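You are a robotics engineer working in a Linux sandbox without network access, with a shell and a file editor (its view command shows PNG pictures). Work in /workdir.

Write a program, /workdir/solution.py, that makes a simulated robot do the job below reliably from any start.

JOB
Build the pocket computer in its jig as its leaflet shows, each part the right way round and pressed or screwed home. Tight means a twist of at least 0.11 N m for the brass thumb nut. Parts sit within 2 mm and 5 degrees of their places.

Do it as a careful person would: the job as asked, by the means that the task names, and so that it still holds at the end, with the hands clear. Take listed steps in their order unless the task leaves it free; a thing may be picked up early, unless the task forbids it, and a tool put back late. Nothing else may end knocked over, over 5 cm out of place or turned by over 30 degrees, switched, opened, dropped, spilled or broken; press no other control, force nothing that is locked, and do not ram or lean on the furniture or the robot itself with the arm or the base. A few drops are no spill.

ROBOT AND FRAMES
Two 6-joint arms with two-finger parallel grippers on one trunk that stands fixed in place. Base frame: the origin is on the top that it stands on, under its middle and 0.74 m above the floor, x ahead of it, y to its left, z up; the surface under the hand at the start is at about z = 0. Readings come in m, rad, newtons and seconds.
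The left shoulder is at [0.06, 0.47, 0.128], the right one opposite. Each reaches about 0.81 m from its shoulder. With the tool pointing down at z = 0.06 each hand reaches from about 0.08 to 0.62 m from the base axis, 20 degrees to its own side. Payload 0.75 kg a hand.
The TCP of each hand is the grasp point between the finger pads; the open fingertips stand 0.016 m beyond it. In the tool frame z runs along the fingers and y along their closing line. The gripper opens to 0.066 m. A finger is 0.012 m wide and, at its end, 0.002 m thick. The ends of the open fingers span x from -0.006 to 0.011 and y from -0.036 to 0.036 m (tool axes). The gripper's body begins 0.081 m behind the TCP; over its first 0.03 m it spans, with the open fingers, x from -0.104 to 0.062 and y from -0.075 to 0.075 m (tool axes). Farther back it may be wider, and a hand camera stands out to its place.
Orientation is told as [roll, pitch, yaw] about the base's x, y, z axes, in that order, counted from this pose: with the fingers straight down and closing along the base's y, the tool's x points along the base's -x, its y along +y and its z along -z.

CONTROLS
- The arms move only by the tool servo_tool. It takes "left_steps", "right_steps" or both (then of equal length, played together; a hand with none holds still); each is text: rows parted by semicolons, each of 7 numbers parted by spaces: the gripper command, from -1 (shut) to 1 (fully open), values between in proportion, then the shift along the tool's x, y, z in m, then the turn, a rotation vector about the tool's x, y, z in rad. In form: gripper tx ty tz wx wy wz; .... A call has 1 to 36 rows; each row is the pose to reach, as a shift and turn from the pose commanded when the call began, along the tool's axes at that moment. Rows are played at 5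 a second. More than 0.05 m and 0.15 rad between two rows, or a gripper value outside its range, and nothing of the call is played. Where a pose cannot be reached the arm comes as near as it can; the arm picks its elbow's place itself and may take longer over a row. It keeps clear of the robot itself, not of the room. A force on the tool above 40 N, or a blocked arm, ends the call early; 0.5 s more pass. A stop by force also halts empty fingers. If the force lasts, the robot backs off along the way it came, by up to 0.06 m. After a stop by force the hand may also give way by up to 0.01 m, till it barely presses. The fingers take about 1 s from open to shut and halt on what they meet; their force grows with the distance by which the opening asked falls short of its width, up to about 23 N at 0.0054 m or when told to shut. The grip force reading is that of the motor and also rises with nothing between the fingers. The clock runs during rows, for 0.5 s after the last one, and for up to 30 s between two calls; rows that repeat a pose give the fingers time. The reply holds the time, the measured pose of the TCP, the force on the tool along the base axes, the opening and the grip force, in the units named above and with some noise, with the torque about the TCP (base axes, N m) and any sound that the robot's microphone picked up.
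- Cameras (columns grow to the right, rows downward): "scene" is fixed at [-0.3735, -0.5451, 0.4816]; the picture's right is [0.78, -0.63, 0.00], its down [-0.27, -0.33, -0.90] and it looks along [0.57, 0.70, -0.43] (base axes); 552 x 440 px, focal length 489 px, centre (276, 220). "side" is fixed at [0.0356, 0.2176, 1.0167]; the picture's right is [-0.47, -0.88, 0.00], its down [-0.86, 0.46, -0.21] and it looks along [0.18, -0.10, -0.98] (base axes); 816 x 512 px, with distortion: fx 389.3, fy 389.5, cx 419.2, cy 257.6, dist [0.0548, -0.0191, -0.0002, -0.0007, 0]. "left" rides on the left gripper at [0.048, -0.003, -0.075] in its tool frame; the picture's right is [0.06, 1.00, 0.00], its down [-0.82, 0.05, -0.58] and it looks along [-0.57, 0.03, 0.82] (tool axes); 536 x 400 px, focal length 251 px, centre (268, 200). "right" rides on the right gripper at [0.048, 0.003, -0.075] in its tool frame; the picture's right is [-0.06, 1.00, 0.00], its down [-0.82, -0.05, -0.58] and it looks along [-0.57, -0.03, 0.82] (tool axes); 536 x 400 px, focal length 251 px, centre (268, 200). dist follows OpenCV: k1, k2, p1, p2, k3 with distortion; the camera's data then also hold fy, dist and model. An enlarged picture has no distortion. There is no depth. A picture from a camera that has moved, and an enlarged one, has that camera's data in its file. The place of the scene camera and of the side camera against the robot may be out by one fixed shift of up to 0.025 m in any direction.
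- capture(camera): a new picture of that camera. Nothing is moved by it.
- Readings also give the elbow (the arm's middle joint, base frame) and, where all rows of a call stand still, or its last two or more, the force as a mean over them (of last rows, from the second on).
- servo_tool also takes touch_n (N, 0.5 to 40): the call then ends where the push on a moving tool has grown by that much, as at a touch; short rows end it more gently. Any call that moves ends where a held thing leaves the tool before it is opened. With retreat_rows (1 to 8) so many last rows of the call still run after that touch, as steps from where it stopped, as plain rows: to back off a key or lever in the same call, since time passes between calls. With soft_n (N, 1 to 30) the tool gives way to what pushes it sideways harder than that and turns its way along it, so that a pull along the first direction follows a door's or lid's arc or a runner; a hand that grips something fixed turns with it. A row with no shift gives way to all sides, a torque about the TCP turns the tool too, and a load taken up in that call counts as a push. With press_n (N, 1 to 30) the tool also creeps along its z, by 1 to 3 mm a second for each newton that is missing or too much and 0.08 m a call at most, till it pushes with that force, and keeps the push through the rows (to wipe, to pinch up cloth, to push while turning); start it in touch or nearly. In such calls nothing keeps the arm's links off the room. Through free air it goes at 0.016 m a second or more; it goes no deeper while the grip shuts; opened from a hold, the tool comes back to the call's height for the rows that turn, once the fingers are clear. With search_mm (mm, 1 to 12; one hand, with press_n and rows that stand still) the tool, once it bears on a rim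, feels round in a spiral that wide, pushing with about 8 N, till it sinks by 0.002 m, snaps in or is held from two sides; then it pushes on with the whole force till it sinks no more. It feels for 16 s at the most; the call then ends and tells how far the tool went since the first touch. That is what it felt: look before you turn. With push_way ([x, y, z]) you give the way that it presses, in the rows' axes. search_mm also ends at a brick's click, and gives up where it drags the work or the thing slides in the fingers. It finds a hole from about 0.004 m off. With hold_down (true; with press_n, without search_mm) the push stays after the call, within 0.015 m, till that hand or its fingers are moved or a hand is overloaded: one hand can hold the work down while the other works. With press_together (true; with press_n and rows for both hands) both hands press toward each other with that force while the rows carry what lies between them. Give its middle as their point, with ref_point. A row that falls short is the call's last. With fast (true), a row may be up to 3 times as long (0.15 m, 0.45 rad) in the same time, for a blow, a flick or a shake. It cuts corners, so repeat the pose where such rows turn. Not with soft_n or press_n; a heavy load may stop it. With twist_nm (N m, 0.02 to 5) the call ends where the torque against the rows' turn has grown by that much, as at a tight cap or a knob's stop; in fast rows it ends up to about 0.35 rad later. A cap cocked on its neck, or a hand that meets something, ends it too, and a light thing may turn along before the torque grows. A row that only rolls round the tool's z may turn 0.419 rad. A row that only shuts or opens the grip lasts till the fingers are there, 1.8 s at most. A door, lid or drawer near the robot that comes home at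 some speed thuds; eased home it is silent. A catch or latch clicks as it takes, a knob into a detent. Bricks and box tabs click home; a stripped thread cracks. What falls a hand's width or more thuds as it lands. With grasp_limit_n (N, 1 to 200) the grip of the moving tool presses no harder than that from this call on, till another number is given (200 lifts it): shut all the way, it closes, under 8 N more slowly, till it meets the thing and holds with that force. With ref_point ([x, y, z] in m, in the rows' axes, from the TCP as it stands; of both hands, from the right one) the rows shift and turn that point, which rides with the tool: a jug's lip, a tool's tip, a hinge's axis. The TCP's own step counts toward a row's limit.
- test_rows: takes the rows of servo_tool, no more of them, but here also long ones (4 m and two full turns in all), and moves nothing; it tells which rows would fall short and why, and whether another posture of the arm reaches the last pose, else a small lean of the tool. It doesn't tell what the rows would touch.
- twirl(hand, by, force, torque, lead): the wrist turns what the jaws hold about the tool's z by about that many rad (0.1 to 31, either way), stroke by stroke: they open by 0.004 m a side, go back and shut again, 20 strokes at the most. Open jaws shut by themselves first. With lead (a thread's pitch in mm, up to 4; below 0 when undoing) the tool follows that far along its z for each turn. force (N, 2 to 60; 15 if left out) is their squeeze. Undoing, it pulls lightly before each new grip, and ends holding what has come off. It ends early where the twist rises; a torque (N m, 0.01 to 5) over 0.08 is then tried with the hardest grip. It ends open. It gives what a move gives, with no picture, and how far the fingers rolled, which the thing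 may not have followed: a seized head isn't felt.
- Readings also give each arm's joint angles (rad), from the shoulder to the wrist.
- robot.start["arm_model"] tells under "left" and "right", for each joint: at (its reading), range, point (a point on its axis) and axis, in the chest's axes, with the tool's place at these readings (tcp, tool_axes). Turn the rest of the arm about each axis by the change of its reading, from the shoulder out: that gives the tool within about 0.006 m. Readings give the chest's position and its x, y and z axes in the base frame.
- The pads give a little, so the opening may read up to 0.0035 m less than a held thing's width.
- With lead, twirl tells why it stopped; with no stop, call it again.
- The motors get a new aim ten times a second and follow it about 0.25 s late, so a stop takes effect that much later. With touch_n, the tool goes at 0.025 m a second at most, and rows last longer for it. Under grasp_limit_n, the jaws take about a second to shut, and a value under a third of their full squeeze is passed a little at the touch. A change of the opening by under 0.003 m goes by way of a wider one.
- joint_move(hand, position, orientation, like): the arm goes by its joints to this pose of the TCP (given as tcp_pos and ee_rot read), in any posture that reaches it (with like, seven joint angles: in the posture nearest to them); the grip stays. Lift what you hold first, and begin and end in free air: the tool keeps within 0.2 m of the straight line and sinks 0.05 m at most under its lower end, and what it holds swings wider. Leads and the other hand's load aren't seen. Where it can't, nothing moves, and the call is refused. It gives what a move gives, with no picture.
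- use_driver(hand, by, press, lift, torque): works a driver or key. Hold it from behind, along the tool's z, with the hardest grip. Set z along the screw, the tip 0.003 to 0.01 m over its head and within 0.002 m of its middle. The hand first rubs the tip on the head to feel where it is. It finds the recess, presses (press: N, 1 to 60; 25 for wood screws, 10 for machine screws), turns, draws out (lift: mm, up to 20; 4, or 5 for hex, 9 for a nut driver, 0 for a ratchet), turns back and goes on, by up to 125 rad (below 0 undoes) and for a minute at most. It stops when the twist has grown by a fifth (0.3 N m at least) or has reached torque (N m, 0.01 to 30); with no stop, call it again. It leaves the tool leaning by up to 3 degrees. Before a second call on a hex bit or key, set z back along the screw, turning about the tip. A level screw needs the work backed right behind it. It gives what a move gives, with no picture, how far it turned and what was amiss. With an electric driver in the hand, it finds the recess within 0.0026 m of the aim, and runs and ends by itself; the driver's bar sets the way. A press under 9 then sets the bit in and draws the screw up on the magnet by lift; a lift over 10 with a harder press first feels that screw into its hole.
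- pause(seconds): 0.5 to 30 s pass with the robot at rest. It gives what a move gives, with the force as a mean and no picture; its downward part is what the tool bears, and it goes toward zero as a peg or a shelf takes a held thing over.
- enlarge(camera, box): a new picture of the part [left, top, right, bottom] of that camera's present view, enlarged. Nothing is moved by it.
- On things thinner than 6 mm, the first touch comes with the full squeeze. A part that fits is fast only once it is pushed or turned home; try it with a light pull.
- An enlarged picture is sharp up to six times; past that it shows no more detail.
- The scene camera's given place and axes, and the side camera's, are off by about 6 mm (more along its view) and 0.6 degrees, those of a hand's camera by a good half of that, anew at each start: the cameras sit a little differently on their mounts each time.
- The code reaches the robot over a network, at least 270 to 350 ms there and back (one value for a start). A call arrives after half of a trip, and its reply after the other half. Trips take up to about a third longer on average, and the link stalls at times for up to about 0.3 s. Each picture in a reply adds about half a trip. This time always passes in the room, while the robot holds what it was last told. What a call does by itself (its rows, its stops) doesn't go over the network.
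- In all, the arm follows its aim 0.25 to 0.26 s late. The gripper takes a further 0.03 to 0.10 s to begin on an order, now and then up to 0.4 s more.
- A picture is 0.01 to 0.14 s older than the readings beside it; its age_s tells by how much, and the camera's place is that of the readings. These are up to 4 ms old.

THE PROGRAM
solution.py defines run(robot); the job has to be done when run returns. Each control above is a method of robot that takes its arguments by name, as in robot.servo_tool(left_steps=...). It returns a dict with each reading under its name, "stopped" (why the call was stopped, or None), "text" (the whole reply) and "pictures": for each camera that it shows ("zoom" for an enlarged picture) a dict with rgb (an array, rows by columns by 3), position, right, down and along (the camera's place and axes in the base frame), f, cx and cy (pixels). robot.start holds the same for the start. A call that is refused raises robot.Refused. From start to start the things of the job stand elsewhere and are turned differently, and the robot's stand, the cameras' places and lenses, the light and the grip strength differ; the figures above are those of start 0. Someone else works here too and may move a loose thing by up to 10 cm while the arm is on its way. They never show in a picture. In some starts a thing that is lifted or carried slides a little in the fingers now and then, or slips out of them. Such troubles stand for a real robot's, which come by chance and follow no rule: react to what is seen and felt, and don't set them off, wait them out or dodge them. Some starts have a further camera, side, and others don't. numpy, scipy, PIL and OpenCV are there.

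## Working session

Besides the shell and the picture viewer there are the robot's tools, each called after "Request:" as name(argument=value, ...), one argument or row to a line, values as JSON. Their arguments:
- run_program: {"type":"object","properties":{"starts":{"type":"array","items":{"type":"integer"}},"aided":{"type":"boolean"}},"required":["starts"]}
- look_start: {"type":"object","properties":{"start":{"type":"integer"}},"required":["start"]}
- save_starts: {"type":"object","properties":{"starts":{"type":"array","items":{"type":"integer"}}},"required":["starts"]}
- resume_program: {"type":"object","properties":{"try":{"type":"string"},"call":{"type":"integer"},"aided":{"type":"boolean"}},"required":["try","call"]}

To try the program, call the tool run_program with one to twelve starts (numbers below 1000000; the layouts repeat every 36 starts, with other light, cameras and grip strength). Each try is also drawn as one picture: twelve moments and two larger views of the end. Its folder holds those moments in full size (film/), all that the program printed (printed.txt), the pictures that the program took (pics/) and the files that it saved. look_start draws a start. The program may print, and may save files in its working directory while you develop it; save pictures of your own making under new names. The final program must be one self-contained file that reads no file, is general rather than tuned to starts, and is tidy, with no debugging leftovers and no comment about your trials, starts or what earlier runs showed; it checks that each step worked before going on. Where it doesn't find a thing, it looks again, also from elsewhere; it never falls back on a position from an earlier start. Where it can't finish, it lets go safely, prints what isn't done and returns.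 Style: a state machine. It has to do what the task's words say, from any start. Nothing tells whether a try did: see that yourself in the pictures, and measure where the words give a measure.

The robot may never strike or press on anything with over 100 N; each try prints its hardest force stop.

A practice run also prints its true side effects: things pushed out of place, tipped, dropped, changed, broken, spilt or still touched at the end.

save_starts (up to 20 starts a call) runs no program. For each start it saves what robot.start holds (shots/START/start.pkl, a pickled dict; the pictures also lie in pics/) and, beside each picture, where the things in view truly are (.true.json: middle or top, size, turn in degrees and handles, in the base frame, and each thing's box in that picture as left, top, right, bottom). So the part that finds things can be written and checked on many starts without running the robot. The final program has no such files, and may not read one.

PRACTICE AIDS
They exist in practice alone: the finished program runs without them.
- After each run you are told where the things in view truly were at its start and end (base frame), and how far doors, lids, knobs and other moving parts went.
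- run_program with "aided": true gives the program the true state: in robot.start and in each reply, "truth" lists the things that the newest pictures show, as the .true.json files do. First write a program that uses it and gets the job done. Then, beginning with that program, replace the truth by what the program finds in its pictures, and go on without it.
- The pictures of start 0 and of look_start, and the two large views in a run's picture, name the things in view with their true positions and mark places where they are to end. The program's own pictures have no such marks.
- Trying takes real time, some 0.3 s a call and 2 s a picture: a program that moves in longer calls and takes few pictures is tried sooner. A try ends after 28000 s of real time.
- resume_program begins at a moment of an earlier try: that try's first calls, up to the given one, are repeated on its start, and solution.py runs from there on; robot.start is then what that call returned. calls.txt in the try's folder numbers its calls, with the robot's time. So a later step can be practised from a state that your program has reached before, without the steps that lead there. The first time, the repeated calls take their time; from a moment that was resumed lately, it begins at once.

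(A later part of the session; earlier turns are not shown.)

```bash
cd /workdir/dev; cat job.py
```

```text
from enum import Enum, auto

from handling import *

# ---------------------------------------------------------------------------- the job

SETBACKS_ALLOWED = 7        # for each part


class State(Enum):
    CALIBRATE = auto()
    SURVEY = auto()
    NEXT_PART = auto()
    FIND = auto()
    PLAN = auto()
    TAKE = auto()
    RELAY = auto()
    INSERT = auto()
    SCREW = auto()
    PRESS = auto()
    INSPECT = auto()
    RECOVER = auto()
    GIVE_UP = auto()
    FINISH = auto()
    DONE = auto()


class Job(Handler):
    """The state machine. Each state is a method that gives the next state or raises a Setback."""

    def __init__(self, robot):
        super().__init__(robot)
        self.views, self.setbacks, self.trouble = [], 0, None

    def run(self, state=State.CALIBRATE):
        while state is not State.DONE:
            note("STATE", state, self.part and self.part.name)
            try:
                state = getattr(self, "on_" + state.name.lower())()
            except Setback as setback:
                note("SETBACK", setback)
                self.setbacks, self.trouble = self.setbacks + 1, self.trouble if state is State.GIVE_UP else setback
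                if state is State.FINISH:
                    state = State.DONE
                elif state is State.GIVE_UP:
                    state = State.FINISH
                else:
                    state = State.RECOVER if self.setbacks <= SETBACKS_ALLOWED else State.GIVE_UP
        missing = [part.name for part in self.parts if part.built_in is None]
        print(f"Not done: {', '.join(missing)} ({self.trouble})." if missing else "The pocket computer is built.")

    def on_calibrate(self):
        for arm in self.arms:
            self.arm = arm
            self.learn_arm(arm)
            self.views += self.survey(arm)
        self.find_leaflet(self.views)
        self.jig_surveyed = self.jig.place
        self.take_stock()
        return State.NEXT_PART

    def on_survey(self):
        self.views = [view for arm in self.arms for view in self.survey(arm)]
        self.take_stock()
        if self.part.place is None:
            raise Setback(f"the {self.part.name} was not found")
        return State.PLAN

    def take_stock(self):
        """Finds all loose parts in the survey's pictures, the large ones first."""
        loose = [part for part in self.parts if part.built_in is None]
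        for part in loose:
            part.place = None
        for part in sorted(loose, key=lambda part: -part.pattern.radius):
            self.discover(part, self.views)

    def on_next_part(self):
        self.part, self.setbacks = next((part for part in self.parts if part.built_in is None), None), 0
        if self.part is None:
            return State.FINISH
        for arm in self.arms:
            arm.catches = 0
        return State.SURVEY if self.part.place is None else State.PLAN

    def on_find(self):
        """Looks for the part round where it was last known, from two heights."""
        part, last = self.part, self.part.place
        if last is None:
            return State.SURVEY
        part.place = None
        arms = sorted(self.arms, key=lambda arm: norm(last[:2, 3] - arm.chain.points[0, :2]))
        for arm, distance, yaw in ((arms[0], 0.22, 0), (arms[0], 0.33, 0), (arms[1], 0.26, 60 * DEG)):
            self.arm = arm
            view = self.look_at(arm, last[:3, 3] * (1, 1, 0), distance, yaw)
            if view is None:
                continue
            fallen_first = norm(last[:2, 3] - self.jig.place[:2, 3]) < 0.12
            searches = [lambda: self.discover(part, [view]), lambda: self.discover_fallen(part, view, last)]
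            if any(search() for search in (searches[::-1] if fallen_first else searches)):
                return State.PLAN
        return State.SURVEY

    def on_plan(self):
        self.jig.place = self.jig_surveyed
        self.move = self.plan(self.part, self.views)
        if self.move.relay:
            self.arm = self.move.arm
            view = self.look_at(self.arm, self.move.target[:3, 3], 0.3)
            self.move = self.plan(self.part, self.views if view is None else [view])
        self.arm = self.move.arm
        note("plan", self.arm.hand, self.move.hold.tilt, self.move.cost, self.move.relay, self.move.source[:3, 3] / MM, self.move.target[:3, 3] / MM)
        if not self.move.relay:
            self.rehearse()
            if self.part.fastening == THREAD and self.entered(self.part.place):
                return State.SCREW
        return State.TAKE

    def on_take(self):
        self.approach()
        self.grip()
        return State.RELAY if self.move.relay else State.INSERT

    def on_relay(self):
        self.set_down(self.move.target)
        self.setbacks += 0.5
        return State.PLAN if self.setbacks <= SETBACKS_ALLOWED else State.GIVE_UP

    def on_insert(self):
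        self.insert()
        if self.part.fastening == THREAD:
            return State.SCREW
        self.let_go()
        return State.PRESS

    def on_screw(self):
        self.screw()
        self.loosen_fingers()
        self.withdraw()
        return State.PRESS

    def on_press(self):
        """Where a catch was heard to spring open, presses on the parts in reach, the nearest and lowest first."""
        seat, on_top = self.part.seat, self.part.base.name == "middle frame"
        suspects = sorted((part for part in self.built() + [self.part]
                           if part.presses and (part.base.name == "middle frame") == on_top),
                          key=lambda part: (norm(part.seat[:2, 3] - seat[:2, 3]), part.seat[2, 3]))
        for part in suspects + suspects[:1]:
            if self.open_catches() > 0:
                self.press_home(part)
        return State.INSPECT

    def on_inspect(self):
        self.inspect()
        return State.NEXT_PART

    def on_recover(self):
        self.empty_hand()
        if self.jig_surveyed is None:
            return State.CALIBRATE
        self.jig.place = self.jig_surveyed
        return State.FIND

    def empty_hand(self):
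        """Puts down what the hand still holds, and takes the hand out of the work."""
        arm = self.arm
        arm.order(arm.robot.pause, seconds=0.5)
        if self.in_hand is not None and self.holding() and not arm.clicked:
            spots = self.free_spots(self.part, self.views, arm, arm)
            spot = next((spot for _, spot in spots if self.take_cost(arm, self.part, self.move.hold, spot) < 1), None)
            if spot is not None:
                self.set_down(spot)
                return
            self.lower(arm.tool() @ flat_pose(0, 0, arm.tip()[2]))
        if self.in_hand is not None:
            self.part.place, self.in_hand = self.held_place(), None
        arm.set_opening(arm.opening + 0.007)
        self.withdraw()

    def on_give_up(self):
        self.empty_hand()
        return State.FINISH

    def on_finish(self):
        for arm in self.arms:
            if arm.tool()[1, 3] * arm.side < 0.34:
                self.park(arm)
        return State.DONE


def run(robot):
    Job(robot).run()
```

```bash
cd /workdir/dev; cat handling.py
```

```text
from planner import *

# ---------------------------------------------------------------------------- taking and placing

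AIMS = np.array([(0, 0), (0, 0), (0, 1), (0, -1), (1, 0), (-1, 0), (0, 0), (1, 1.5), (-1, -1.5), (-1, 1.5), (1, -1.5)]) * MM
PRESS_FORCES = (7, 10, 14, 18, 23, 28)
STROKE = 2.7            # the wrist turns a nut from minus this angle to plus this angle
NUT_GRIP = 5            # N


class Handler(Planner):
    """Handles one part at a time, as its planned move says."""

    def __init__(self, robot):
        super().__init__(robot)
        self.part, self.move, self.arm = None, None, self.arms[0]
        self.in_hand, self.as_gripped = None, None      # the held part's pose in the tool's frame, now and at first
        self.jig_surveyed, self.jig_rehearsed = None, None

    # -- short moves

    def go(self, tool, pace=1.0):
        """Moves the tool along a short, straight way."""
        arm = self.arm
        arm.commanded()
        way = pose_step(inv(arm.tool()) @ tool)
        if norm(way[:3]) < 0.008 and norm(way[3:]) < 5 * DEG:
            waypoints = [arm.trim(tool)]
        else:
            count = 1 + int(norm(way[:3]) / 0.025)
            waypoints = [arm.reach(arm.tool() @ step_pose(way * (k + 1) / count)) for k in range(count)]
        if any(posture is None for posture in waypoints):
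            raise Setback(f"a place is out of the {arm.hand} arm's reach")
        arm.glide(waypoints, pace)

    def rise(self, height):
        """Lifts the fingertips to a height."""
        missing = height - self.arm.tip()[2]
        if missing > 0.003:
            self.go(raised(self.arm.tool(), missing))

    def withdraw(self):
        """Takes the loosened fingers up and out of the work, and opens them."""
        self.rise(self.arm.tip()[2] + 0.012)
        self.arm.ask_opening(OPEN)
        self.rise(max(CARRY_HEIGHT + 0.01, self.arm.tip()[2] + 0.005))

    def bear_down(self, tool, force):
        """Pushes down, keeping to the plumb line through a pose. Gives how far the fingertips sank."""
        arm = self.arm
        before = arm.tip()[2]
        arm.push(arm.trim(raised(tool, before - apply(tool, FINGERTIP)[2])), force)
        note("push", force, offset(tool, arm.tool()), arm)
        return before - arm.tip()[2]

    def lower(self, tool):
        """Lets the hand down towards a pose in short steps, until something stops it or a catch snaps."""
        stalls = 0
        for _ in range(16):
            stalls = stalls + 1 if self.bear_down(tool, 4 + 3 * stalls) < 0.7 * MM else 0
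            if stalls == 2 or self.arm.clicked or self.arm.tip()[2] < apply(tool, FINGERTIP)[2] - 0.006:
                break

    # -- taking

    def follow(self, shift_mm, turn_deg):
        """Looks at the loose part, which must be near where it was last seen."""
        part, view = self.part, self.arm.look()
        doubt = part.doubt + camera_doubt(inv(view.place) @ part.place, shift_mm, turn_deg)
        found = self.examine(view, part, part.place, doubt)
        note("follow", part.name, found, offset(part.place, view.place @ found.place), view, part)
        if found.score < 0.52 or found.facing < -0.3:
            raise Setback(f"the {part.name} is not where it was")
        self.adopt(view, part, found)

    def approach(self):
        """Brings the open fingers round the part, looking at it again on the way."""
        arm, part, hold = self.arm, self.part, self.move.hold
        part.place, part.doubt, arm.clicked = self.move.source, part.play, False
        grounded = hold.grounded and part.place[2, 3] < 0.006
        arm.ask_opening(OPEN)
        self.travel(arm, arm.reach(raised(part.place @ hold.tool, CARRY_HEIGHT + 0.005 - part.place[2, 3] / 2)))
        self.follow(1, 0.2)
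        arm.ask_opening(hold.opening)
        self.go(raised(part.place @ hold.tool, part.shape.high[2] + 0.006))
        self.follow(0.5, 0.2)
        for attempt in range(4):
            self.go(raised(part.place @ hold.tool, (0.003 - min(part.place[2, 3], 0)) * grounded), 1.0 if attempt else 0.5)
            if grounded:
                self.feel_bench()
            self.follow((0.3, 0.3, 0.1), 0.1)
            miss = offset(part.place @ hold.tool, arm.tool())
            note("take miss", miss)
            if (abs(miss) < (1.3 + 20 * part.pattern.radius, 2, 1.2, 2, 2, 2.5)).all():
                break

    def feel_bench(self):
        """Sets the fingertips on the bench, which tells the part's height better than a picture does."""
        arm, part = self.arm, self.part
        tool = part.place @ self.move.hold.tool
        self.lower(tool)
        arm.relax()
        error = arm.tip()[2] - apply(tool, FINGERTIP)[2]
        note("felt", error / MM, arm.tip()[2] / MM)
        if abs(error) > 0.005:
            raise Setback(f"the fingers did not come down beside the {part.name}")
        part.place, part.doubt = raised(part.place, error), spread((1.5, 1.5, 0.1), (0.3, 0.3, 1))

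    def grip(self):
        arm, part = self.arm, self.part
        before = inv(arm.tool()) @ part.place
        arm.squeeze()
        note("closed", arm.opening / MM)
        if not self.holding():
            raise Setback(f"the fingers did not close on the {part.name}")
        view, tilt = arm.look(), self.wobble()
        found = self.examine(view, part, arm.tool() @ before, spread((1.2, 1.2, 0.4), (tilt, tilt, 2)))
        note("gripped", part.name, found, offset(arm.tool() @ before, view.place @ found.place), view, part)
        self.in_hand = self.as_gripped = arm.mount() @ found.place if found.score > 0.5 else before
        part.place = None

    def holding(self):
        return -0.004 < self.arm.opening - self.move.hold.width < 0.0015

    def wobble(self):
        """By how many degrees the part may tilt in the fingers; on a small one that cannot be seen."""
        return 2.0 if self.part.pattern.radius > 0.022 else 0.5

    def held_place(self):
        return self.arm.tool() @ self.in_hand

    def watch_load(self):
        """Looks how the part sits in the fingers, where it may have slid. Gives the picture."""
        arm, part = self.arm, self.part
        if not self.holding():
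            raise Setback(f"the {part.name} slipped out of the fingers")
        view, tilt = arm.look(), self.wobble()
        prior = arm.tool() @ self.as_gripped
        found, moved = (self.examine(view, part, prior, doubt)
                        for doubt in (spread((0.3, 0.3, 1.5), (tilt, tilt, 0.5)), spread(2.5, 2.5 * tilt)))
        note("held", part.name, moved, found, offset(prior, view.place @ found.place), view, part)
        if moved.support > found.support + 0.15 and moved.score > 0.5:
            note("MOVED", offset(prior, view.place @ moved.place))
            self.in_hand = self.as_gripped = arm.mount() @ moved.place
        elif found.score > 0.45:
            self.in_hand = arm.mount() @ found.place
        return view

    def carry(self, place):
        """Lifts the part and takes it over a place."""
        arm = self.arm
        self.rise(arm.tip()[2] + CARRY_HEIGHT - self.held_place()[2, 3])
        goal = arm.reach(raised(place, CARRY_HEIGHT - place[2, 3]) @ inv(self.in_hand))
        self.travel(arm, goal, apply(self.in_hand, self.part.shape.corners))

    def let_go(self):
        self.arm.relax()
        self.part.place, self.in_hand = self.held_place(), None
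        self.arm.set_opening(self.move.hold.opening - 0.003)
        self.withdraw()

    def set_down(self, spot):
        self.carry(spot)
        self.watch_load()
        self.go(raised(spot, 0.006) @ inv(self.in_hand), 0.5)
        self.lower(spot @ inv(self.in_hand))
        self.let_go()

    # -- building in

    def rehearse(self):
        """Looks at the seat with an empty hand, from the posture in which the part will hide much of it."""
        arm, part = self.arm, self.part
        seat = self.seat_of(part)
        arm.ask_opening(OPEN)
        self.travel(arm, arm.reach(raised(seat @ self.move.hold.tool, CARRY_HEIGHT + 0.005 - seat[2, 3] / 2)))
        view = arm.look()
        loose = [(part.shape, part.place)]
        self.jig_rehearsed = self.sight_assembly(view, self.jig_surveyed, 1.2, 0.4, loose)
        if self.jig_rehearsed is None:
            raise Setback("the work does not look as it should")
        self.jig.place = self.jig_rehearsed
        self.sight_base(view, self.jig.place, part.base)

    def watch_work(self):
        """Looks at the held part and the work together. Gives the part's pose as seen from its seat."""
        view = self.watch_load()
        seen = self.sight_assembly(view, self.jig_rehearsed, 0.4, 0.15, [(self.part.shape, self.held_place())])
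        self.jig.place = self.jig_rehearsed if seen is None else seen
        note("misfit", offset(self.seat_of(self.part), self.held_place()))
        return inv(self.seat_of(self.part)) @ self.held_place()

    def over_seat(self, aim, height=0.0):
        return self.seat_of(self.part) @ flat_pose(*aim, height) @ inv(self.in_hand)

    def entered(self, place):
        """Whether the part, at a place, has found its way into its seat."""
        part = self.part
        misfit = inv(self.seat_of(part)) @ place
        twist = abs((yaw_of(misfit) + part.period / 2) % part.period - part.period / 2)
        return (norm(misfit[:2, 3]) < 0.002 and misfit[2, 3] < part.entry and (twist < 3 * DEG or part.spin == 5)
                and (misfit[0, 0] if part.spin == 3 else misfit[2, 2]) > math.cos(5 * DEG))

    def bring(self):
        """Carries the part to just over its seat."""
        part = self.part
        self.carry(self.seat_of(part) @ flat_pose(0, part.aside))
        self.watch_work()
        self.go(self.over_seat((0, part.aside), part.rim + 0.004))
        self.watch_work()

    def align(self, aim):
        """Brings the part over a point near its seat, as well as the soft joints let it."""
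        part = self.part
        for attempt in range(7):
            misfit = inv(self.seat_of(part)) @ self.held_place()
            over = misfit[2, 3] - part.rim
            self.go(self.over_seat(aim, part.rim + (over if 0.002 < over < 0.0045 else 0.003)))
            astray = apply(self.watch_work(), part.shape.corners) - part.shape.corners
            if norm(astray[:, :2] - aim, axis=1).max() < (0.7 + 0.08 * attempt) * MM + 0.003 * part.pattern.radius:
                break

    def press(self, tool, most):
        """Bears down harder and harder, until a catch snaps."""
        for force in PRESS_FORCES:
            for _ in range(3):
                if self.arm.clicked or force > most:
                    return
                if self.bear_down(tool, force) < 0.7 * MM:
                    break

    def seat(self, aim):
        """Lowers the part and presses it if it has a catch. False if it is not home."""
        arm, part = self.arm, self.part
        self.lower(self.over_seat(aim))
        if not arm.clicked:
            misfit = self.watch_work()
            if part.fastening != SNAP:
                return self.entered(self.held_place())
            if misfit[2, 3] < part.entry:
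                self.press(self.over_seat(aim), part.force)
        return arm.clicked

    def insert(self):
        """Puts the held part into its seat; where it lands on the rim, it is lifted and aimed anew."""
        if not self.entered(self.held_place()):
            self.bring()
        elif self.seat(AIMS[0]):
            return
        for aim in AIMS:
            self.align(aim)
            if self.seat(aim):
                return
            note("PECK failed", aim / MM)
            self.rise(self.arm.tip()[2] + 0.004)
        raise Setback(f"the {self.part.name} does not go into its seat")

    def press_home(self, part):
        """Presses on a part in its seat with the fingertips, in case its catch has sprung open."""
        cost, self.arm, hold = min(((self.reach_cost(arm, hold, self.seat_of(part)) + 0.5 * (arm is not self.arm), arm, hold)
                                    for arm in self.arms for hold in part.presses), key=lambda option: option[0])
        arm = self.arm
        arm.ask_opening(hold.width)
        self.travel(arm, arm.reach(raised(self.seat_of(part) @ hold.tool, 0.045)))
        for attempt in range(6):
            self.resight(1.0, 0.3)
            tool = self.seat_of(part) @ hold.tool
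            miss = offset(raised(tool, 0.008), arm.tool())
            note("press miss", miss)
            if norm(miss[:2]) < 1.2 and abs(miss[2]) < 4:
                break
            self.go(raised(tool, 0.008))
        arm.clicked = False
        self.lower(tool)
        self.press(tool, part.force + 4)
        arm.relax()
        self.withdraw()

    def resight(self, shift_mm, turn_deg):
        """Looks at the work, with the part that was let go in its seat. Gives the picture."""
        view = self.arm.look()
        load = [(self.part.shape, self.seat_of(self.part))]
        seen = self.sight_assembly(view, self.jig.place, shift_mm, turn_deg, load)
        self.jig.place = self.jig.place if seen is None else seen
        return view

    def inspect(self):
        """Looks at the part that was let go, and counts it as built in if it sits in its seat."""
        part, view = self.part, self.resight(1.0, 0.3)
        seat = self.seat_of(part)
        found = self.examine(view, part, seat, spread((1.5, 1.5, 1), (self.wobble(), self.wobble(), 2)))
        miss = offset(seat, view.place @ found.place)
        note("INSPECT", part.name, found, miss, self.open_catches(), view, part)
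        if found.score > 0.5 and found.facing > -0.3 and norm(miss[:2]) < 1.8 and miss[2] < 2.2 and norm(miss[3:]) < 4:
            part.built_in = part.home() @ flat_pose(*miss[:2] * MM, 0, miss[5] * DEG)
        elif part.fastening == SNAP and self.open_catches() <= 0:
            part.built_in = part.home()
        else:
            raise Setback(f"the {part.name} does not sit in its seat")
        part.place = None
        self.rebuild()

    def open_catches(self):
        """How many catches should have been heard to shut during this step, and were not."""
        return (self.part.fastening == SNAP) - sum(arm.catches for arm in self.arms)

    # -- thumb nuts

    def straddle_nut(self):
        """Sets the fingers upright round the nut, with their tips clear of the frame."""
        arm, seat = self.arm, self.seat_of(self.part)
        for _ in range(5):
            tool = upright(*seat[:2, 3], seat[2, 3] + 0.0045 + FINGERTIP[2], yaw_of(arm.tool()) - math.pi)
            miss = (apply(arm.tool(), FINGERTIP * UP) - apply(tool, FINGERTIP * UP)) / MM
            note("straddle", miss)
            if norm(miss[:2]) < 1.0 and abs(miss[2]) < 1.6:
                return
            self.go(tool)
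        if norm(miss[:2]) > 2.5 or abs(miss[2]) > 3:
            raise Setback("the fingers cannot be set round the nut")

    def loosen_fingers(self):
        self.arm.relax()
        self.in_hand = None
        self.arm.set_opening(self.move.hold.opening)

    def regrip(self, force):
        """Lets go of the nut, turns the wrist back and grips it again."""
        self.loosen_fingers()
        self.straddle_nut()
        self.arm.roll(-STROKE)
        self.straddle_nut()
        self.arm.squeeze(force)
        if not self.holding():
            raise Setback("the fingers did not close on the nut")

    def screw(self):
        self.part.place = self.seat_of(self.part)
        raise NotImplementedError
```

```bash
cd /workdir/dev; cat arm.py; cat planner.py
```

```text
from models import *
from vision import *

def note(*words): pass  # dev

# ---------------------------------------------------------------------------- arms

JOINTS = [0, 1, 3, 4, 5, 6]
OPEN = 0.066
FINGERTIP = np.array([3.7, 0.0, 16.0]) * MM
STIFFNESS = np.array([43, 265, 227, 10, 37, 10.4])      # of the joints, in N m per rad


class Setback(Exception):
    """A step did not go as planned."""


def nearest_rotation(matrix):
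    left, _, right = np.linalg.svd(matrix)
    return left @ right


def camera_pose(picture):
    return pose(nearest_rotation(np.c_[picture["right"], picture["down"], picture["along"]]), picture["position"])


def reported_pose(reply, hand):
    rotation = Rotation.from_euler("xyz", reply[hand + "_ee_rot"]).as_matrix()
    return pose(rotation @ TOOL_DOWN, reply[hand + "_tcp_pos"])


class Chain:
    """The kinematics of one arm, as its motors tell them."""

    def __init__(self, model, chest):
        self.rest, self.limits = np.array(model["at"])[JOINTS], np.array(model["range"])[JOINTS]
        self.points = np.array(model["point"])[JOINTS] + chest
        self.axes = np.array(model["axis"])[JOINTS]
        self.axes /= norm(self.axes, axis=1, keepdims=True)
        self.tool = pose(nearest_rotation(np.transpose(model["tool_axes"])), np.array(model["tcp"]) + chest)

    def forward(self, angles):
        """The tool's pose, and a point and the axis of each joint."""
        rotation, shift, points, axes = np.eye(3), np.zeros(3), [], []
        for point, axis, change in zip(self.points, self.axes, angles - self.rest):
            points.append(rotation @ point + shift)
            axes.append(rotation @ axis)
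            rotation = rotation @ turn(axis * change)
            shift = points[-1] - rotation @ point
        return pose(rotation, shift) @ self.tool, np.array(points), np.array(axes)

    def solve(self, target, seed=None):
        """The joint angles for a pose, with the elbow up; None if it is out of reach."""
        if seed is None:
            wrist = apply(target @ inv(self.tool), self.points[4]) - self.points[0]
            wrist_at_rest = self.points[4] - self.points[0]
            swing = wrap(math.atan2(wrist[1], wrist[0]) - math.atan2(wrist_at_rest[1], wrist_at_rest[0]))
            roll = wrap(yaw_of(target) - yaw_of(self.tool) - swing)
            seed = self.rest + np.r_[swing * np.sign(self.axes[0, 2]), 0, 0, 0, 0, roll * np.sign(self.axes[5, 2])]
        angles = np.array(seed, float)
        for _ in range(20):
            tool, points, axes = self.forward(angles)
            miss = np.r_[target[:3, 3] - tool[:3, 3], turn_vector(target[:3, :3] @ tool[:3, :3].T)]
            if abs(miss).max() < 1e-6:
                return np.r_[angles[:5], wrap(angles[5])]
            jacobian = np.c_[np.cross(axes, tool[:3, 3] - points), axes].T
            change = np.linalg.solve(jacobian.T @ jacobian + 1e-7 * np.eye(6), jacobian.T @ miss)
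            angles += change * min(1.0, 0.5 / abs(change).max())
        return None


class Arm:
    """One arm with its camera. Poses are true ones in the base frame; postures are joint readings."""

    def __init__(self, robot, hand):
        self.robot, self.hand, self.side = robot, hand, 1 if hand == "left" else -1
        start = robot.start
        self.chain = Chain(start["arm_model"][hand], np.round(start["chest position"], 3))
        self.given_mount = inv(reported_pose(start, hand)) @ camera_pose(start["pictures"][hand])
        self.errors = np.zeros(15)      # of the joints' zeros (6), the camera's mount (6) and the arm's foot (3)
        self.slack = np.array([[0, 0, 0, 0, 0, 0], [3.5, 11.5, 9, 2.5, 2, 5]]).T * 1e-3     # bias and friction
        self.slack_covariance = np.array([np.diag([0.3 * band, 0.2 * band]) ** 2 for band in self.slack[:, 1]])
        self.grip, self.command = 1.0, None
        self.clicked, self.catches = False, 0       # whether a catch was heard to shut; how many more shut than opened
        self.clockwise = np.sign(self.chain.axes[5] @ self.chain.tool[:3, 2])
        self.read(start)

    # -- where things are

    def tool(self, posture=None):
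        posture = self.posture if posture is None else posture
        return pose(None, self.errors[12:]) @ self.chain.forward(posture + self.errors[:6])[0]

    def tip(self):
        return apply(self.tool(), FINGERTIP)

    def mount(self):
        return step_pose(self.errors[6:12]) @ self.given_mount

    def solve(self, target):
        """The posture that puts the tool at a pose; None if there is no comfortable one."""
        posture = self.reach(target)
        if posture is None:
            return None
        low = np.maximum(self.chain.limits[:, 0] + 0.06, (-np.inf, -np.inf, 0.55, -1.2, 0.3, -np.inf))
        high = np.minimum(self.chain.limits[:, 1] - 0.06, (np.inf, np.inf, np.inf, 1.2, np.inf, np.inf))
        return posture if (posture > low).all() and (posture < high).all() else None

    def reach(self, target):
        """The posture that puts the tool at a pose, comfortable or not; None if there is none."""
        angles = self.chain.solve(pose(None, -self.errors[12:]) @ target)
        return None if angles is None else angles - self.errors[:6]

    def read(self, reply):
        self.reply = reply  # dev
        self.listen(reply)
        self.opening, self.twist = reply[self.hand + "_grip_width"], reply[self.hand + "_moment"][2]
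        self.locate(reported_pose(reply, self.hand), np.array(reply[self.hand + "_joint angles"])[JOINTS])

    def listen(self, reply):
        sounds = str(reply.get("heard"))
        self.clicked |= "snap" in sounds
        self.catches += sounds.count("snap") - sounds.count("pop")
        note("HEARD", sounds) if "heard" in reply else None  # dev

    def locate(self, reported, near):
        posture = self.chain.solve(reported, near)
        self.posture = near if posture is None else posture

    def look(self):
        reply = self.robot.capture(camera=self.hand)
        self.listen(reply)
        picture = reply["pictures"][self.hand]
        self.locate(camera_pose(picture) @ inv(self.given_mount), self.posture)
        view = View(picture, table_colour(picture["rgb"]))
        view.posture, view.place = self.posture, self.tool() @ self.mount()
        view.fingers = (finger_shape(self.opening), inv(self.mount()))
        return view

    # -- moving

    def bias(self, posture):
        """What the command must be ahead of the posture for the joints to rest there."""
        _, points, axes = self.chain.forward(posture)
        elbow, wrist = (points[[2, 4]] - points[1]) @ np.cross(axes[1], UP)
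        return self.slack[:, 0] - np.array([0, 0.030 * (wrist + elbow), 0.032 * (wrist - elbow), 0, 0, 0])

    def order(self, control, **arguments):
        """Calls one of the robot's controls, which must run to its end."""
        try:
            reply = control(**arguments)
        except self.robot.Refused as refusal:
            self.command = None
            raise Setback(f"a move of the {self.hand} arm was refused: {refusal}") from refusal
        self.read(reply)
        if reply["stopped"] or "out of reach" in reply["text"]:
            self.command = None
            raise Setback(reply["stopped"] or f"the {self.hand} arm fell short of a pose")

    def commanded(self):
        """The pose that the arm is told to hold; where that is unknown, it is raised and given a new one."""
        if self.command is None:
            self.send([np.r_[UP @ self.tool()[:3, :3] * height, 0, 0, 0] for height in (0.008, 0.016, 0.016)])
            target = self.chain.forward(self.posture + self.bias(self.posture))[0]
            self.order(self.robot.joint_move, hand=self.hand, position=target[:3, 3].tolist(),
                       orientation=Rotation.from_matrix(target[:3, :3] @ TOOL_DOWN).as_euler("xyz").tolist(),
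                       like=np.insert(self.posture, 2, 0).tolist())
            self.command = target
        return self.command

    def send(self, steps, **options):
        """Plays rows that are given from the present command on."""
        rows = ";".join(" ".join(f"{value:.6f}" for value in (self.grip, *step)) for step in steps)
        self.order(self.robot.servo_tool, **{self.hand + "_steps": rows}, **options)
        if self.command is not None:
            self.command = self.command @ step_pose(steps[-1])

    def play(self, commands):
        """Plays commands that are given as joint angles, with rows in between where they lie far apart."""
        poses = [self.commanded()]
        for command in commands:
            way = pose_step(inv(poses[-1]) @ self.chain.forward(command)[0])
            count = 1 + int(max(norm(way[:3]) / 0.048, norm(way[3:]) / 0.145))
            poses += [poses[-1] @ step_pose(way * (k + 1) / count) for k in range(count)]
        for first in range(1, len(poses), 36):
            back = inv(self.command)
            self.send([pose_step(back @ each) for each in poses[first:first + 36]])

    def ask_opening(self, width):
        self.grip = float(np.clip(2 * width / OPEN - 1, -1, 1))

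    def set_opening(self, width, **options):
        self.ask_opening(width)
        self.send(np.zeros((2, 6)), **options)

    def squeeze(self, force=200):
        self.set_opening(0, grasp_limit_n=force)

    def glide(self, waypoints, pace=1.0):
        """Moves through postures, leading each joint by its friction, and leaves the joints free of strain."""
        self.commanded()
        corners = [self.posture] + list(waypoints)
        path = np.vstack([np.linspace(a, b, 8, endpoint=False) for a, b in zip(corners, corners[1:])] + corners[-1:])
        tools = [self.chain.forward(posture)[0] for posture in path]
        steps = np.array([pose_step(inv(a) @ b) for a, b in zip(tools, tools[1:])])
        effort = np.r_[0, np.cumsum(np.maximum(norm(steps[:, :3], axis=1) / 0.04, norm(steps[:, 3:], axis=1) / 0.13))]
        speeds = [1.0]
        while sum(speeds) * pace < effort[-1]:
            count = len(speeds) + 1
            speeds = [min(1.0, 0.4 * (k + 1), 0.2 * 2.0 ** min(count - 1 - k, 3)) for k in range(count)]
        marks = np.r_[0, np.cumsum(speeds)] / sum(speeds) * effort[-1]
        postures = np.array([np.interp(marks, effort, column) for column in path.T]).T
        commands, lean = [], np.zeros(6)
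        for before, posture in zip(postures, postures[1:]):
            lean = np.where(abs(posture - before) > 1e-5, np.sign(posture - before), lean)
            commands.append(posture + self.bias(posture) + lean * self.slack[:, 1])
        self.play(commands + [commands[-1]] * 2 + [postures[-1] + self.bias(postures[-1])])
        self.learn(postures[-1] - self.posture, lean, abs(postures[-1] - postures[0]))

    def push(self, posture, force):
        """Bears down with a force from a posture. Where the work gives way, the shoulder alone follows it."""
        tool, points, axes = self.chain.forward(posture + self.errors[:6])
        torque = -force * np.cross(axes, apply(tool, FINGERTIP) - points)[:, 2]
        lean = np.sign(posture - self.posture) * (abs(posture - self.posture) > 1e-3)
        lean[1] = np.sign(force)
        self.play([posture + self.bias(posture) + lean * self.slack[:, 1] + torque / STIFFNESS] * 3)

    def relax(self):
        self.push(self.posture, 0)

    def roll(self, angle, step=0.35):
        """Turns the wrist alone, to an angle that counts clockwise from the middle of its range."""
        change = angle - self.clockwise * self.chain.solve(self.commanded(), self.posture)[5]
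        count = 1 + int(abs(change) / step)
        self.send([(0, 0, 0, 0, 0, change * min(row / count, 1)) for row in range(1, count + 3)])

    def learn(self, shortfall, lean, travel):
        """Updates each moved joint's bias and friction from how far it fell short."""
        for joint in np.flatnonzero(lean):
            covariance, band = self.slack_covariance[joint], self.slack[joint, 1]
            covariance += np.diag([(0.04 + min(travel[joint], 0.25)) * band, 0.02 * band]) ** 2
            effect = np.array([1.0, lean[joint]])
            noise = (2.5e-3 + min(0.02 * travel[joint], 3e-3)) ** 2
            gain = covariance @ effect / (effect @ covariance @ effect + noise)
            self.slack[joint] += gain * np.clip(shortfall[joint], -0.01, 0.01)
            self.slack[joint, 1] = max(self.slack[joint, 1], 1e-3)
            covariance -= np.outer(gain, effect @ covariance)

    def trim(self, target, tilt=0.6 * DEG):
        """A posture that brings the fingertips to a pose, sparing waist and elbow if a slight tilt will do."""
        tool, points, axes = self.chain.forward(self.posture + self.errors[:6])
        tip = apply(tool, FINGERTIP)
        miss = np.r_[apply(target, FINGERTIP) - tip - self.errors[12:], turn_vector(target[:3, :3] @ tool[:3, :3].T)]
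        jacobian = np.c_[np.cross(axes, tip - points), axes].T
        weight = np.array([1, 1, 1, 0.01, 0.01, 0.05])
        for free in ([1, 3, 4, 5], [0, 1, 3, 4, 5], [1, 2, 3, 4, 5], [0, 1, 2, 3, 4, 5]):
            change = np.zeros(6)
            change[free] = np.linalg.lstsq(jacobian[:, free] * weight[:, None], miss * weight, rcond=None)[0]
            if norm((miss - jacobian @ change)[3:5]) < tilt:
                break
        return self.posture + change * (abs(change) * norm(jacobian[:3], axis=0) + 0.06 * abs(change) > 0.08 * MM)
from seeing import *

# ---------------------------------------------------------------------------- choosing hand and hold

CARRY_HEIGHT = 0.06
RELAY_COST = 2.5


class Move:
    """One hand's way of taking a part to its seat or, as a relay, to a spot on the bench."""

    def __init__(self, arm, hold, source, target, cost, relay=False):
        self.arm, self.hold, self.source, self.target, self.cost, self.relay = arm, hold, source, target, cost, relay


def finger_points(opening):
    """Points on the outside of both fingers, in the tool's frame."""
    return np.array([(x, side * (opening / MM / 2 + y), 16 - h) for side in SIDES for h in (0, 4, 8, 14, 20, 28, 40)
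                     for x in (-1.3 - 0.35 * h, 3.7, 8.7 + 0.19 * h) for y in (0, 1.7 + 0.465 * h)]) * MM


class Planner(Lookout):

    def reach_cost(self, arm, hold, place):
        """How awkward it is for an arm to hold a part at a place and to lift it from there."""
        tool = place @ hold.tool
        posture = arm.solve(tool)
        above = None if posture is None else arm.solve(raised(tool, CARRY_HEIGHT + 0.015 - place[2, 3]))
        if above is None or max(abs(posture[5]), abs(above[5])) > 2.9:
            return math.inf
        room = min(self.clearance(arm, each, hold.opening) for each in (posture, above))
        if room < -0.004:
            return math.inf
        return (max(0.02 - room, 0) / 0.008) ** 2 + (max(0.8 - above[2], 0) / 0.25) ** 2

    def crowd_cost(self, part, hold, place):
        """How near the open fingers come to the part's neighbours."""
        points = apply(place @ hold.tool, finger_points(hold.opening))
        gap = min(shape.distance(apply(inv(at), points), 0.005) for shape, at in self.bodies(part))
        return ((0.005 - gap) / 0.002) ** 2

    def take_cost(self, arm, part, hold, place):
        cost = self.reach_cost(arm, hold, place)
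        return cost + self.crowd_cost(part, hold, place) if cost < math.inf else cost

    def seat_of(self, part):
        return self.jig.place @ part.home()

    def takes(self, part, arm, hold, place):
        """The cheapest way of taking a part that lies at a place with a hold: its cost and the part's pose."""
        return min(((self.take_cost(arm, part, hold, place @ twist), place @ twist) for twist in part.turns()),
                   key=lambda option: option[0])

    def plan(self, part, views):
        """The next move of a part: to its seat, or else to a free spot from which it can go there."""
        seat = self.seat_of(part)
        endings = [(hold.cost + self.reach_cost(arm, hold, seat), arm, hold) for arm in self.arms for hold in part.holds
                   if part.fastening != THREAD or not hold.tilt]
        endings = sorted((ending for ending in endings if ending[0] < math.inf), key=lambda ending: ending[0])
        best = Move(None, None, None, None, math.inf)
        for cost, arm, hold in endings:
            if cost < best.cost:
                take, source = self.takes(part, arm, hold, part.place)
                if cost + take < best.cost:
                    best = Move(arm, hold, source, seat, cost + take)
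        if best.cost > RELAY_COST + endings[0][0]:
            best = self.plan_relay(part, endings, views, best)
        if best.arm is None:
            raise Setback(f"no hand can take the {part.name}")
        return best

    def plan_relay(self, part, endings, views, best):
        starts = []
        for arm in self.arms:
            for hold in part.holds:
                cost, source = self.takes(part, arm, hold, part.place)
                starts.append((cost + 0.3 * hold.cost, arm, hold, source))
        starts = sorted((start for start in starts if start[0] < math.inf), key=lambda start: start[0])[:6]
        if not starts:
            return best
        floor = RELAY_COST + starts[0][0] + endings[0][0]
        for spot_cost, spot in self.free_spots(part, views, starts[0][1], endings[0][1]):
            if floor + spot_cost > best.cost - 0.2:
                break
            first = min(((cost + self.take_cost(arm, part, hold, spot), arm, hold, source)
                         for cost, arm, hold, source in starts), key=lambda option: option[0])
            if first[0] < math.inf:
                second = min(cost + self.take_cost(arm, part, hold, spot) for cost, arm, hold in endings[:6])
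                total = RELAY_COST + spot_cost + first[0] + second
                if total < best.cost:
                    best = Move(*first[1:], spot, total, relay=True)
        return best

    def free_spots(self, part, views, giver, taker, count=150):
        """Poses on the bench where a part would lie clear of everything, those in easy reach first."""
        cell = 0.004
        x, y = np.meshgrid(*[np.arange(low, high, cell) for low, high in WORK_AREA.T])
        floor = np.dstack([x, y, np.zeros_like(x)])
        bare = np.zeros(x.shape, bool)
        for view in views:
            seen = apply(inv(view.place), floor)
            pixels = view.project(seen)
            shade = shades(sample(view.rgb, pixels))
            bare |= (view.shows(pixels) & (norm(seen, axis=2) < 1.35 * view.place[2, 3]) & (shade[..., 0] > 4.95)
                     & (norm(shade[..., 1:], axis=2) < 0.08))
        bare = bare.astype(np.uint8)
        for shape, place in self.bodies(part):
            outline = cv2.convexHull(np.rint((apply(place, shape.corners)[:, :2] - WORK_AREA[0]) / cell).astype(np.int32))
            cv2.fillConvexPoly(bare, outline, 0)
        cv2.circle(bare, np.rint(-WORK_AREA[0] / cell).astype(int).tolist(), int(0.05 / cell), 0, -1)
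        room = cv2.distanceTransform(bare, cv2.DIST_L2, 5) * cell
        footprint = np.array([(a, b, 0) for a in np.linspace(part.shape.low[0], part.shape.high[0], 9)
                              for b in np.linspace(part.shape.low[1], part.shape.high[1], 7)])
        centres = floor[::3, ::3][room[::3, ::3] > 0.015]
        stretch = np.max([norm(centres[:, :2] - arm.chain.points[0, :2], axis=1) for arm in (giver, taker)], 0)
        spots = []
        for yaw in np.arange(12) * 30 * DEG:
            points = centres[:, None] + apply(flat_pose(0, 0, 0, yaw), footprint)
            gap = sample(room, (points[..., :2] - WORK_AREA[0]) / cell)[..., 0].min(1)
            cost = (np.maximum(0.025 - gap, 0) / 0.012) ** 2 + (np.maximum(stretch - 0.5, 0) / 0.08) ** 2
            spots += [(c, flat_pose(*centre, yaw)) for c, centre in zip(cost[gap > 0.007], centres[gap > 0.007])]
        np.random.default_rng(0).shuffle(spots)
        return sorted(spots, key=lambda spot: spot[0])[:count]
```

```bash
cd /workdir/dev; cat parts.py seeing.py
```

```text
from bench import *

# ---------------------------------------------------------------------------- the parts and their seats

LOOSE, SNAP, THREAD = "loose", "snap", "thread"
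ANY_WAY = 15 * DEG


class Hold:
    """A way to hold a part: the tool's pose in the part's frame, and the width between the fingers."""

    def __init__(self, height, yaw, width, tilt, tip):
        rotation = turn((0, tilt * DEG, 0)) @ TOOL_DOWN
        self.tool = (flat_pose(0, 0, (height + 5 * math.sin(abs(tilt) * DEG)) * MM, yaw * DEG)
                     @ pose(rotation, -rotation @ tip))
        self.width, self.tilt, self.cost = width * MM, tilt, (tilt / 12) ** 2
        self.opening = min(self.width + 0.010, OPEN)
        self.grounded = height == 0


class Part(Thing):
    """A part of the computer. Lengths are in mm.

    It rests on `base`, at the place `seat` in the jig. It is still free at the height `rim` above its seat, has
    found its way in below the height `entry`, and comes down `aside` to pass what stands next to the seat.
    Each grip, and the place to press on it, is the height of the fingertips, the yaw of the tool and the width
    between the fingers. A catch takes less than `force`. A landmark helps to place other parts once it is in."""

    def __init__(self, name, shape, base, seat, fastening=LOOSE, rim=0.0, entry=0.0, aside=0.0, grips=(), press=None,
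                 force=0, period=2 * math.pi, repeat=0.0, landmark=True):
        super().__init__(name, shape, period)
        self.base, self.seat, self.fastening = base, flat_pose(*np.array(seat) * MM), fastening
        self.rim, self.entry, self.aside, self.repeat = rim * MM, entry * MM, aside * MM, repeat * MM
        self.force, self.landmark = force, landmark
        tip = FINGERTIP * (fastening != THREAD, 1, 1)
        self.holds = [Hold(height, yaw + flip, width, tilt, tip) for height, yaw, width in grips
                      for flip in (0, 180) for tilt in (0, 10, -10, 20, -20, 30, -30)]
        self.presses = [Hold(press[0], press[1] + flip, press[2], 0, tip) for flip in (0, 180) if press]
        self.spin = 5 if period == ANY_WAY else None        # the turn that cannot be seen, as an index into a step
        self.play = spread((5, 5, 3), (0.7, 0.7, 4))        # how far it may be from where it was seen from afar
        self.built_in, self.doubt = None, None

    def narrowed(self, doubt):
        """A covariance without the turn that cannot be seen on a round part."""
        doubt = doubt.copy()
        if self.spin is not None:
            doubt[self.spin], doubt[:, self.spin], doubt[self.spin, self.spin] = 0, 0, 1e-10
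        return doubt

    def turns(self):
        """The turns that leave the part as it is."""
        return [flat_pose(0, 0, 0, yaw) for yaw in np.arange(0, 6.28, self.period)]

    def home(self):
        """Its seat in the jig, as its base really lies."""
        return self.base.built_in @ inv(self.base.seat) @ self.seat

    def rests_on(self, other):
        return self is other or (self.base is not None and self.base.rests_on(other))


def kit():
    """The back shell, and after it the parts in the leaflet's order."""
    shell = Part("back shell", shell_shape(), None, (0, 0, 0))
    shell.built_in = shell.seat
    board = Part("main board", board_shape(), shell, (0, 30, 12.9), LOOSE, 7.5, 2, grips=[(0, 0, 50)])
    processor = Part("processor module", processor_shape(), board, (-28, 27, 14.9), SNAP, 3, 5,
                     grips=[(1.5, 90, 44)], press=(4.8, 90, 35), force=10)
    sink = Part("copper heat sink", sink_shape(), board, (-28, 27, 21), SNAP, 3.5, 5,
                grips=[(1.5, 0, 28), (1.5, 90, 28)], press=(10, 0, 11), force=10, period=90 * DEG, landmark=False)
    speaker = Part("round speaker", speaker_shape(), board, (30, 27, 14.9), LOOSE, 4, 1.8,
                   grips=[(6, 90, 28)], period=ANY_WAY, landmark=False)
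    cells = [Part("lithium cell", cell_shape(), shell, (x, -33, 11.4), SNAP, 15, 10.5,
                  grips=[(3.5, 0, 18)], press=(18, 90, 24), force=18, landmark=False) for x in (-28, 28)]
    for cell in cells:
        cell.spin, cell.play = 3, spread((5, 5, 4), (0, 8, 5))
    frame = Part("middle frame", frame_shape(), shell, (0, 0, 8.9), LOOSE, 15, 1.8, grips=[(17, 0, 16)])
    nuts = [Part("brass thumb nut", nut_shape(), shell, (x, 0, 31.9), THREAD, 9.5, 6.8,
                 grips=[(0, 0, 15)], period=ANY_WAY, landmark=False) for x in STUDS]
    screen = Part("screen unit", screen_shape(), frame, (0, 36, 27.9), SNAP, 4.5, 6, 3,
                  grips=[(7, 0, 56)], press=(11, 0, 50), force=28)
    keyboard = Part("keyboard unit", keyboard_shape(), frame, (0, -36, 27.9), SNAP, 4.5, 6, -3,
                    grips=[(7.3, 0, 56)], press=(11, 0, 50), force=28, repeat=11)
    return [shell, board, processor, sink, speaker, *cells, frame, *nuts, screen, keyboard]
from parts import *

# ---------------------------------------------------------------------------- keeping track of the parts

WORK_AREA = np.array([(-0.12, -0.52), (0.64, 0.52)])
LEAFLET_SLOPE = np.array([0, 0.5, 0.866])


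def ruling(views, places):
    """How clearly the leaflet's thin lines and the dark pictures between them show, for each of its possible places."""
    rows = [(x, 0, 0) + LEAFLET_SLOPE * h for h in (6, 93, 180, 267) for x in np.linspace(-190, 190, 20)]
    columns = [(x, 0, 0) + LEAFLET_SLOPE * h for x in np.linspace(-201, 201, 5) for h in np.linspace(15, 260, 16)]
    lines = np.array(rows + columns) * MM
    across = np.array([LEAFLET_SLOPE] * len(rows) + [(1, 0, 0)] * len(columns)) * 4 * MM
    pictures = np.array([(x + dx, 0, 0) + LEAFLET_SLOPE * (h + dh) for x in (-151, -50, 50, 151) for h in (42, 129, 216)
                         for dx in (-15, 0, 15) for dh in (-8, 8)]) * MM
    total = np.zeros(len(places))
    for view in views:
        grey = np.log(cv2.GaussianBlur(view.image[..., 0], (0, 0), 0.7).clip(1) + 10)
        grey[cv2.resize(hidden_pixels(view, [view.fingers]), view.size) > 0] = 0
        grey[[0, -1]], grey[:, [0, -1]] = 0, 0
        seen = inv(view.place) @ places
        rotations, shifts = seen[:, :3, :3].transpose(0, 2, 1), seen[:, None, :3, 3]
        left, line, right, picture = (sample(grey, view.project(points @ rotations + shifts))[..., 0]
                                      for points in (lines - across, lines, lines + across, pictures))
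        darker, lighter = np.minimum(left, right), np.maximum(left, right)
        total += ((np.clip(darker - line, 0, 0.04) - np.clip(line - lighter, 0, 0.04)) * (darker > 4.9)).sum(1) / 0.04
        total += (np.clip((5.0 - picture) / 0.15, -1, 1) * (picture > 2.5)).sum(1)
    return total


def merged(parts, frame=np.eye(4)):
    """The solids of built-in parts, in a frame that is given in the jig's."""
    return [solid.moved(inv(frame) @ part.built_in, not part.landmark) for part in parts for solid in part.shape.solids]


class Lookout(Bench):
    """Finds the parts and follows them from picture to picture."""

    def __init__(self, robot):
        super().__init__(robot)
        self.shell, *self.parts = kit()
        self.plate, self.rack = jig_shape(), rack_shape()
        self.rebuild()

    def built(self):
        return [part for part in [self.shell] + self.parts if part.built_in is not None]

    def rebuild(self):
        self.assembly = Shape(self.plate.solids + merged(self.built()))

    def bodies(self, without=None):
        """The shapes and places of all that is known to lie on the bench."""
        bodies = [(self.assembly, self.jig.place), (self.rack, self.jig.place)]
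        bodies += [(part.shape, part.place) for part in self.parts if part.place is not None and part is not without]
        return bodies + [(self.leaflet.shape, self.leaflet.place)] * (self.leaflet.place is not None)

    def scenery(self, view, without=None):
        return [(shape, inv(view.place) @ place) for shape, place in self.bodies(without)] + [view.fingers]

    def find_leaflet(self, views):
        """Searches the space behind the jig for the leaflet, ever closer round the best places so far."""
        random = np.random.default_rng(0)
        trials = random.uniform((-0.2, 0.16, -12 * DEG), (0.2, 0.3, 12 * DEG), (8000, 3))
        for width in (1.0, 0.7, 0.4, 0.2, 0.1):
            places = np.array([self.jig.place @ flat_pose(x, y, 0, yaw) for x, y, yaw in trials])
            scores = ruling(views, places)
            best = trials[np.argsort(-scores)[:int(60 * width)]]
            trials = random.choice(best, 1500) + random.normal(size=(1500, 3)) * (8 * MM, 6 * MM, 2 * DEG) * width
        self.leaflet.score = scores.max()  # dev
        if scores.max() > 100:
            self.leaflet.place = places[scores.argmax()]

    # -- loose parts

    def rate(self, view, part, found, others):
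        """Gives a fit its score for the part being there, from 0 to 1."""
        like, shown = likeness(view, part.shape, found.place, others)
        found.facing = facing(view, part.shape, found.place, others)
        found.like, found.shown = like, shown  # dev
        found.score = (math.sqrt(found.support * like) * min(1.0, shown / 0.25, found.count / 10)
                       * np.interp(found.facing, (-1, 0, 1), (0.6, 0.9, 1)))
        return found

    def examine(self, view, part, place, doubt):
        """Fits a part near a place. Rows of like features are also tried one feature further on."""
        others, doubt = self.scenery(view, part), part.narrowed(doubt)
        fits = [fit([view], part.shape, inv(view.place) @ place, doubt, others)]
        if part.repeat and doubt[0, 0] > (0.2 * part.repeat) ** 2:
            starts = [fits[0].place @ flat_pose(side * part.repeat, 0) for side in SIDES]
            fits += [refine([view], part.shape, start, start, doubt, others) for start in starts]
        return max((self.rate(view, part, found, others) for found in fits), key=lambda found: found.score)

    def adopt(self, view, part, found):
        part.place, part.doubt = view.place @ found.place, 4 * found.covariance + spread(0.05, 0.01)

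    def adopt_best(self, part, guesses, doubt):
        """Tries guesses [(view, place)] both ways round. False if the part is at none of them."""
        results = [(self.examine(view, part, place @ flat_pose(0, 0, 0, flip), doubt), view)
                   for view, place in guesses for flip in ((0, math.pi) if part.period > math.pi else (0,))]
        found, view = max(results, key=lambda result: result[0].score, default=(None, None))
        if found is None:
            return False
        note("discover", part.name, found, (view.place @ found.place)[:3, 3] / MM, view, part)
        if found.score > 0.6:
            self.adopt(view, part, found)
        return found.score > 0.6

    def discover(self, part, views):
        """Searches pictures for a part that lies on the bench."""
        candidates = []
        for view in views:
            hidden = hidden_pixels(view, [body for body in self.scenery(view, part) if body[0] is not self.rack])
            reach = 0.06 + 0.6 * view.place[2, 3]
            low = np.maximum(view.place[:2, 3] - reach, WORK_AREA[0])
            high = np.minimum(view.place[:2, 3] + reach, WORK_AREA[1])
            if (low < high).all():
                candidates += [(score, view, place) for score, place in part.pattern.matches(view, hidden, low, high, 2)]
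        taken = [other.place[:2, 3] for other in self.parts if other is not part and other.place is not None]
        candidates = [c for c in candidates if all(norm(c[2][:2, 3] - spot) > 0.014 for spot in taken)]
        return self.adopt_best(part, [c[1:] for c in sorted(candidates, key=lambda c: -c[0])[:5]], part.play)

    def discover_fallen(self, part, view, last):
        """Searches a picture for a part that may lie askew on other things, near the pose where it was lost."""
        hidden, (x, y, z) = hidden_pixels(view, [view.fingers]), last[:3, 3]
        levels = np.arange(0.002, min(z + 0.008, 0.05), 0.008)
        matches = [match for level in levels
                   for match in part.pattern.matches(view, hidden, last[:2, 3] - 0.08, last[:2, 3] + 0.08, 2, level)]
        places = [flat_pose(x, y, level, yaw_of(last)) for level in levels]
        places += [place for _, place in sorted(matches, key=lambda match: -match[0])[:8]]
        twins = [self.jig.place @ other.built_in for other in self.built() if other.name == part.name]
        twins += [other.place for other in self.parts if other.name == part.name and other.place is not None]
        places = [place for place in places if all(norm(place[:2, 3] - twin[:2, 3]) > 0.014 for twin in twins)]
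        return self.adopt_best(part, [(view, place) for place in places], spread(4, (9, 9, 6)))

    # -- the assembly

    def sight_assembly(self, view, expected, shift_mm, turn_deg, load=()):
        """Where a picture shows the jig with all that is built in; None if it does not."""
        prior = inv(view.place) @ expected
        others = [view.fingers] + [(shape, inv(view.place) @ place) for shape, place in load]
        found = fit([view], self.assembly, prior, camera_doubt(prior, shift_mm, turn_deg), others)
        note("jig", found, offset(expected, view.place @ found.place), view, (self.assembly, found.place, others))
        return view.place @ found.place if found.support > 0.55 else None

    def sight_base(self, view, jig, base):
        """Follows the little that a built-in part, with all that rests on it, has shifted in the jig."""
        riders = [part for part in self.built() if part.rests_on(base)]
        rest = Shape(self.plate.solids + merged([part for part in self.built() if part not in riders]))
        shape, seen = Shape(merged(riders, base.built_in)), inv(view.place) @ jig
        prior = seen @ base.built_in
        found = fit([view], shape, prior, spread((0.6, 0.6, 0.01), (0.01, 0.01, 0.4)), [view.fingers, (rest, seen)])
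        note("base", base.name, found, offset(prior, found.place), view, (shape, found.place, [view.fingers, (rest, seen)]))
        if found.support > 0.6:
            change = inv(seen) @ found.place @ inv(base.built_in)
            for part in riders:
                part.built_in = change @ part.built_in
            self.rebuild()
```

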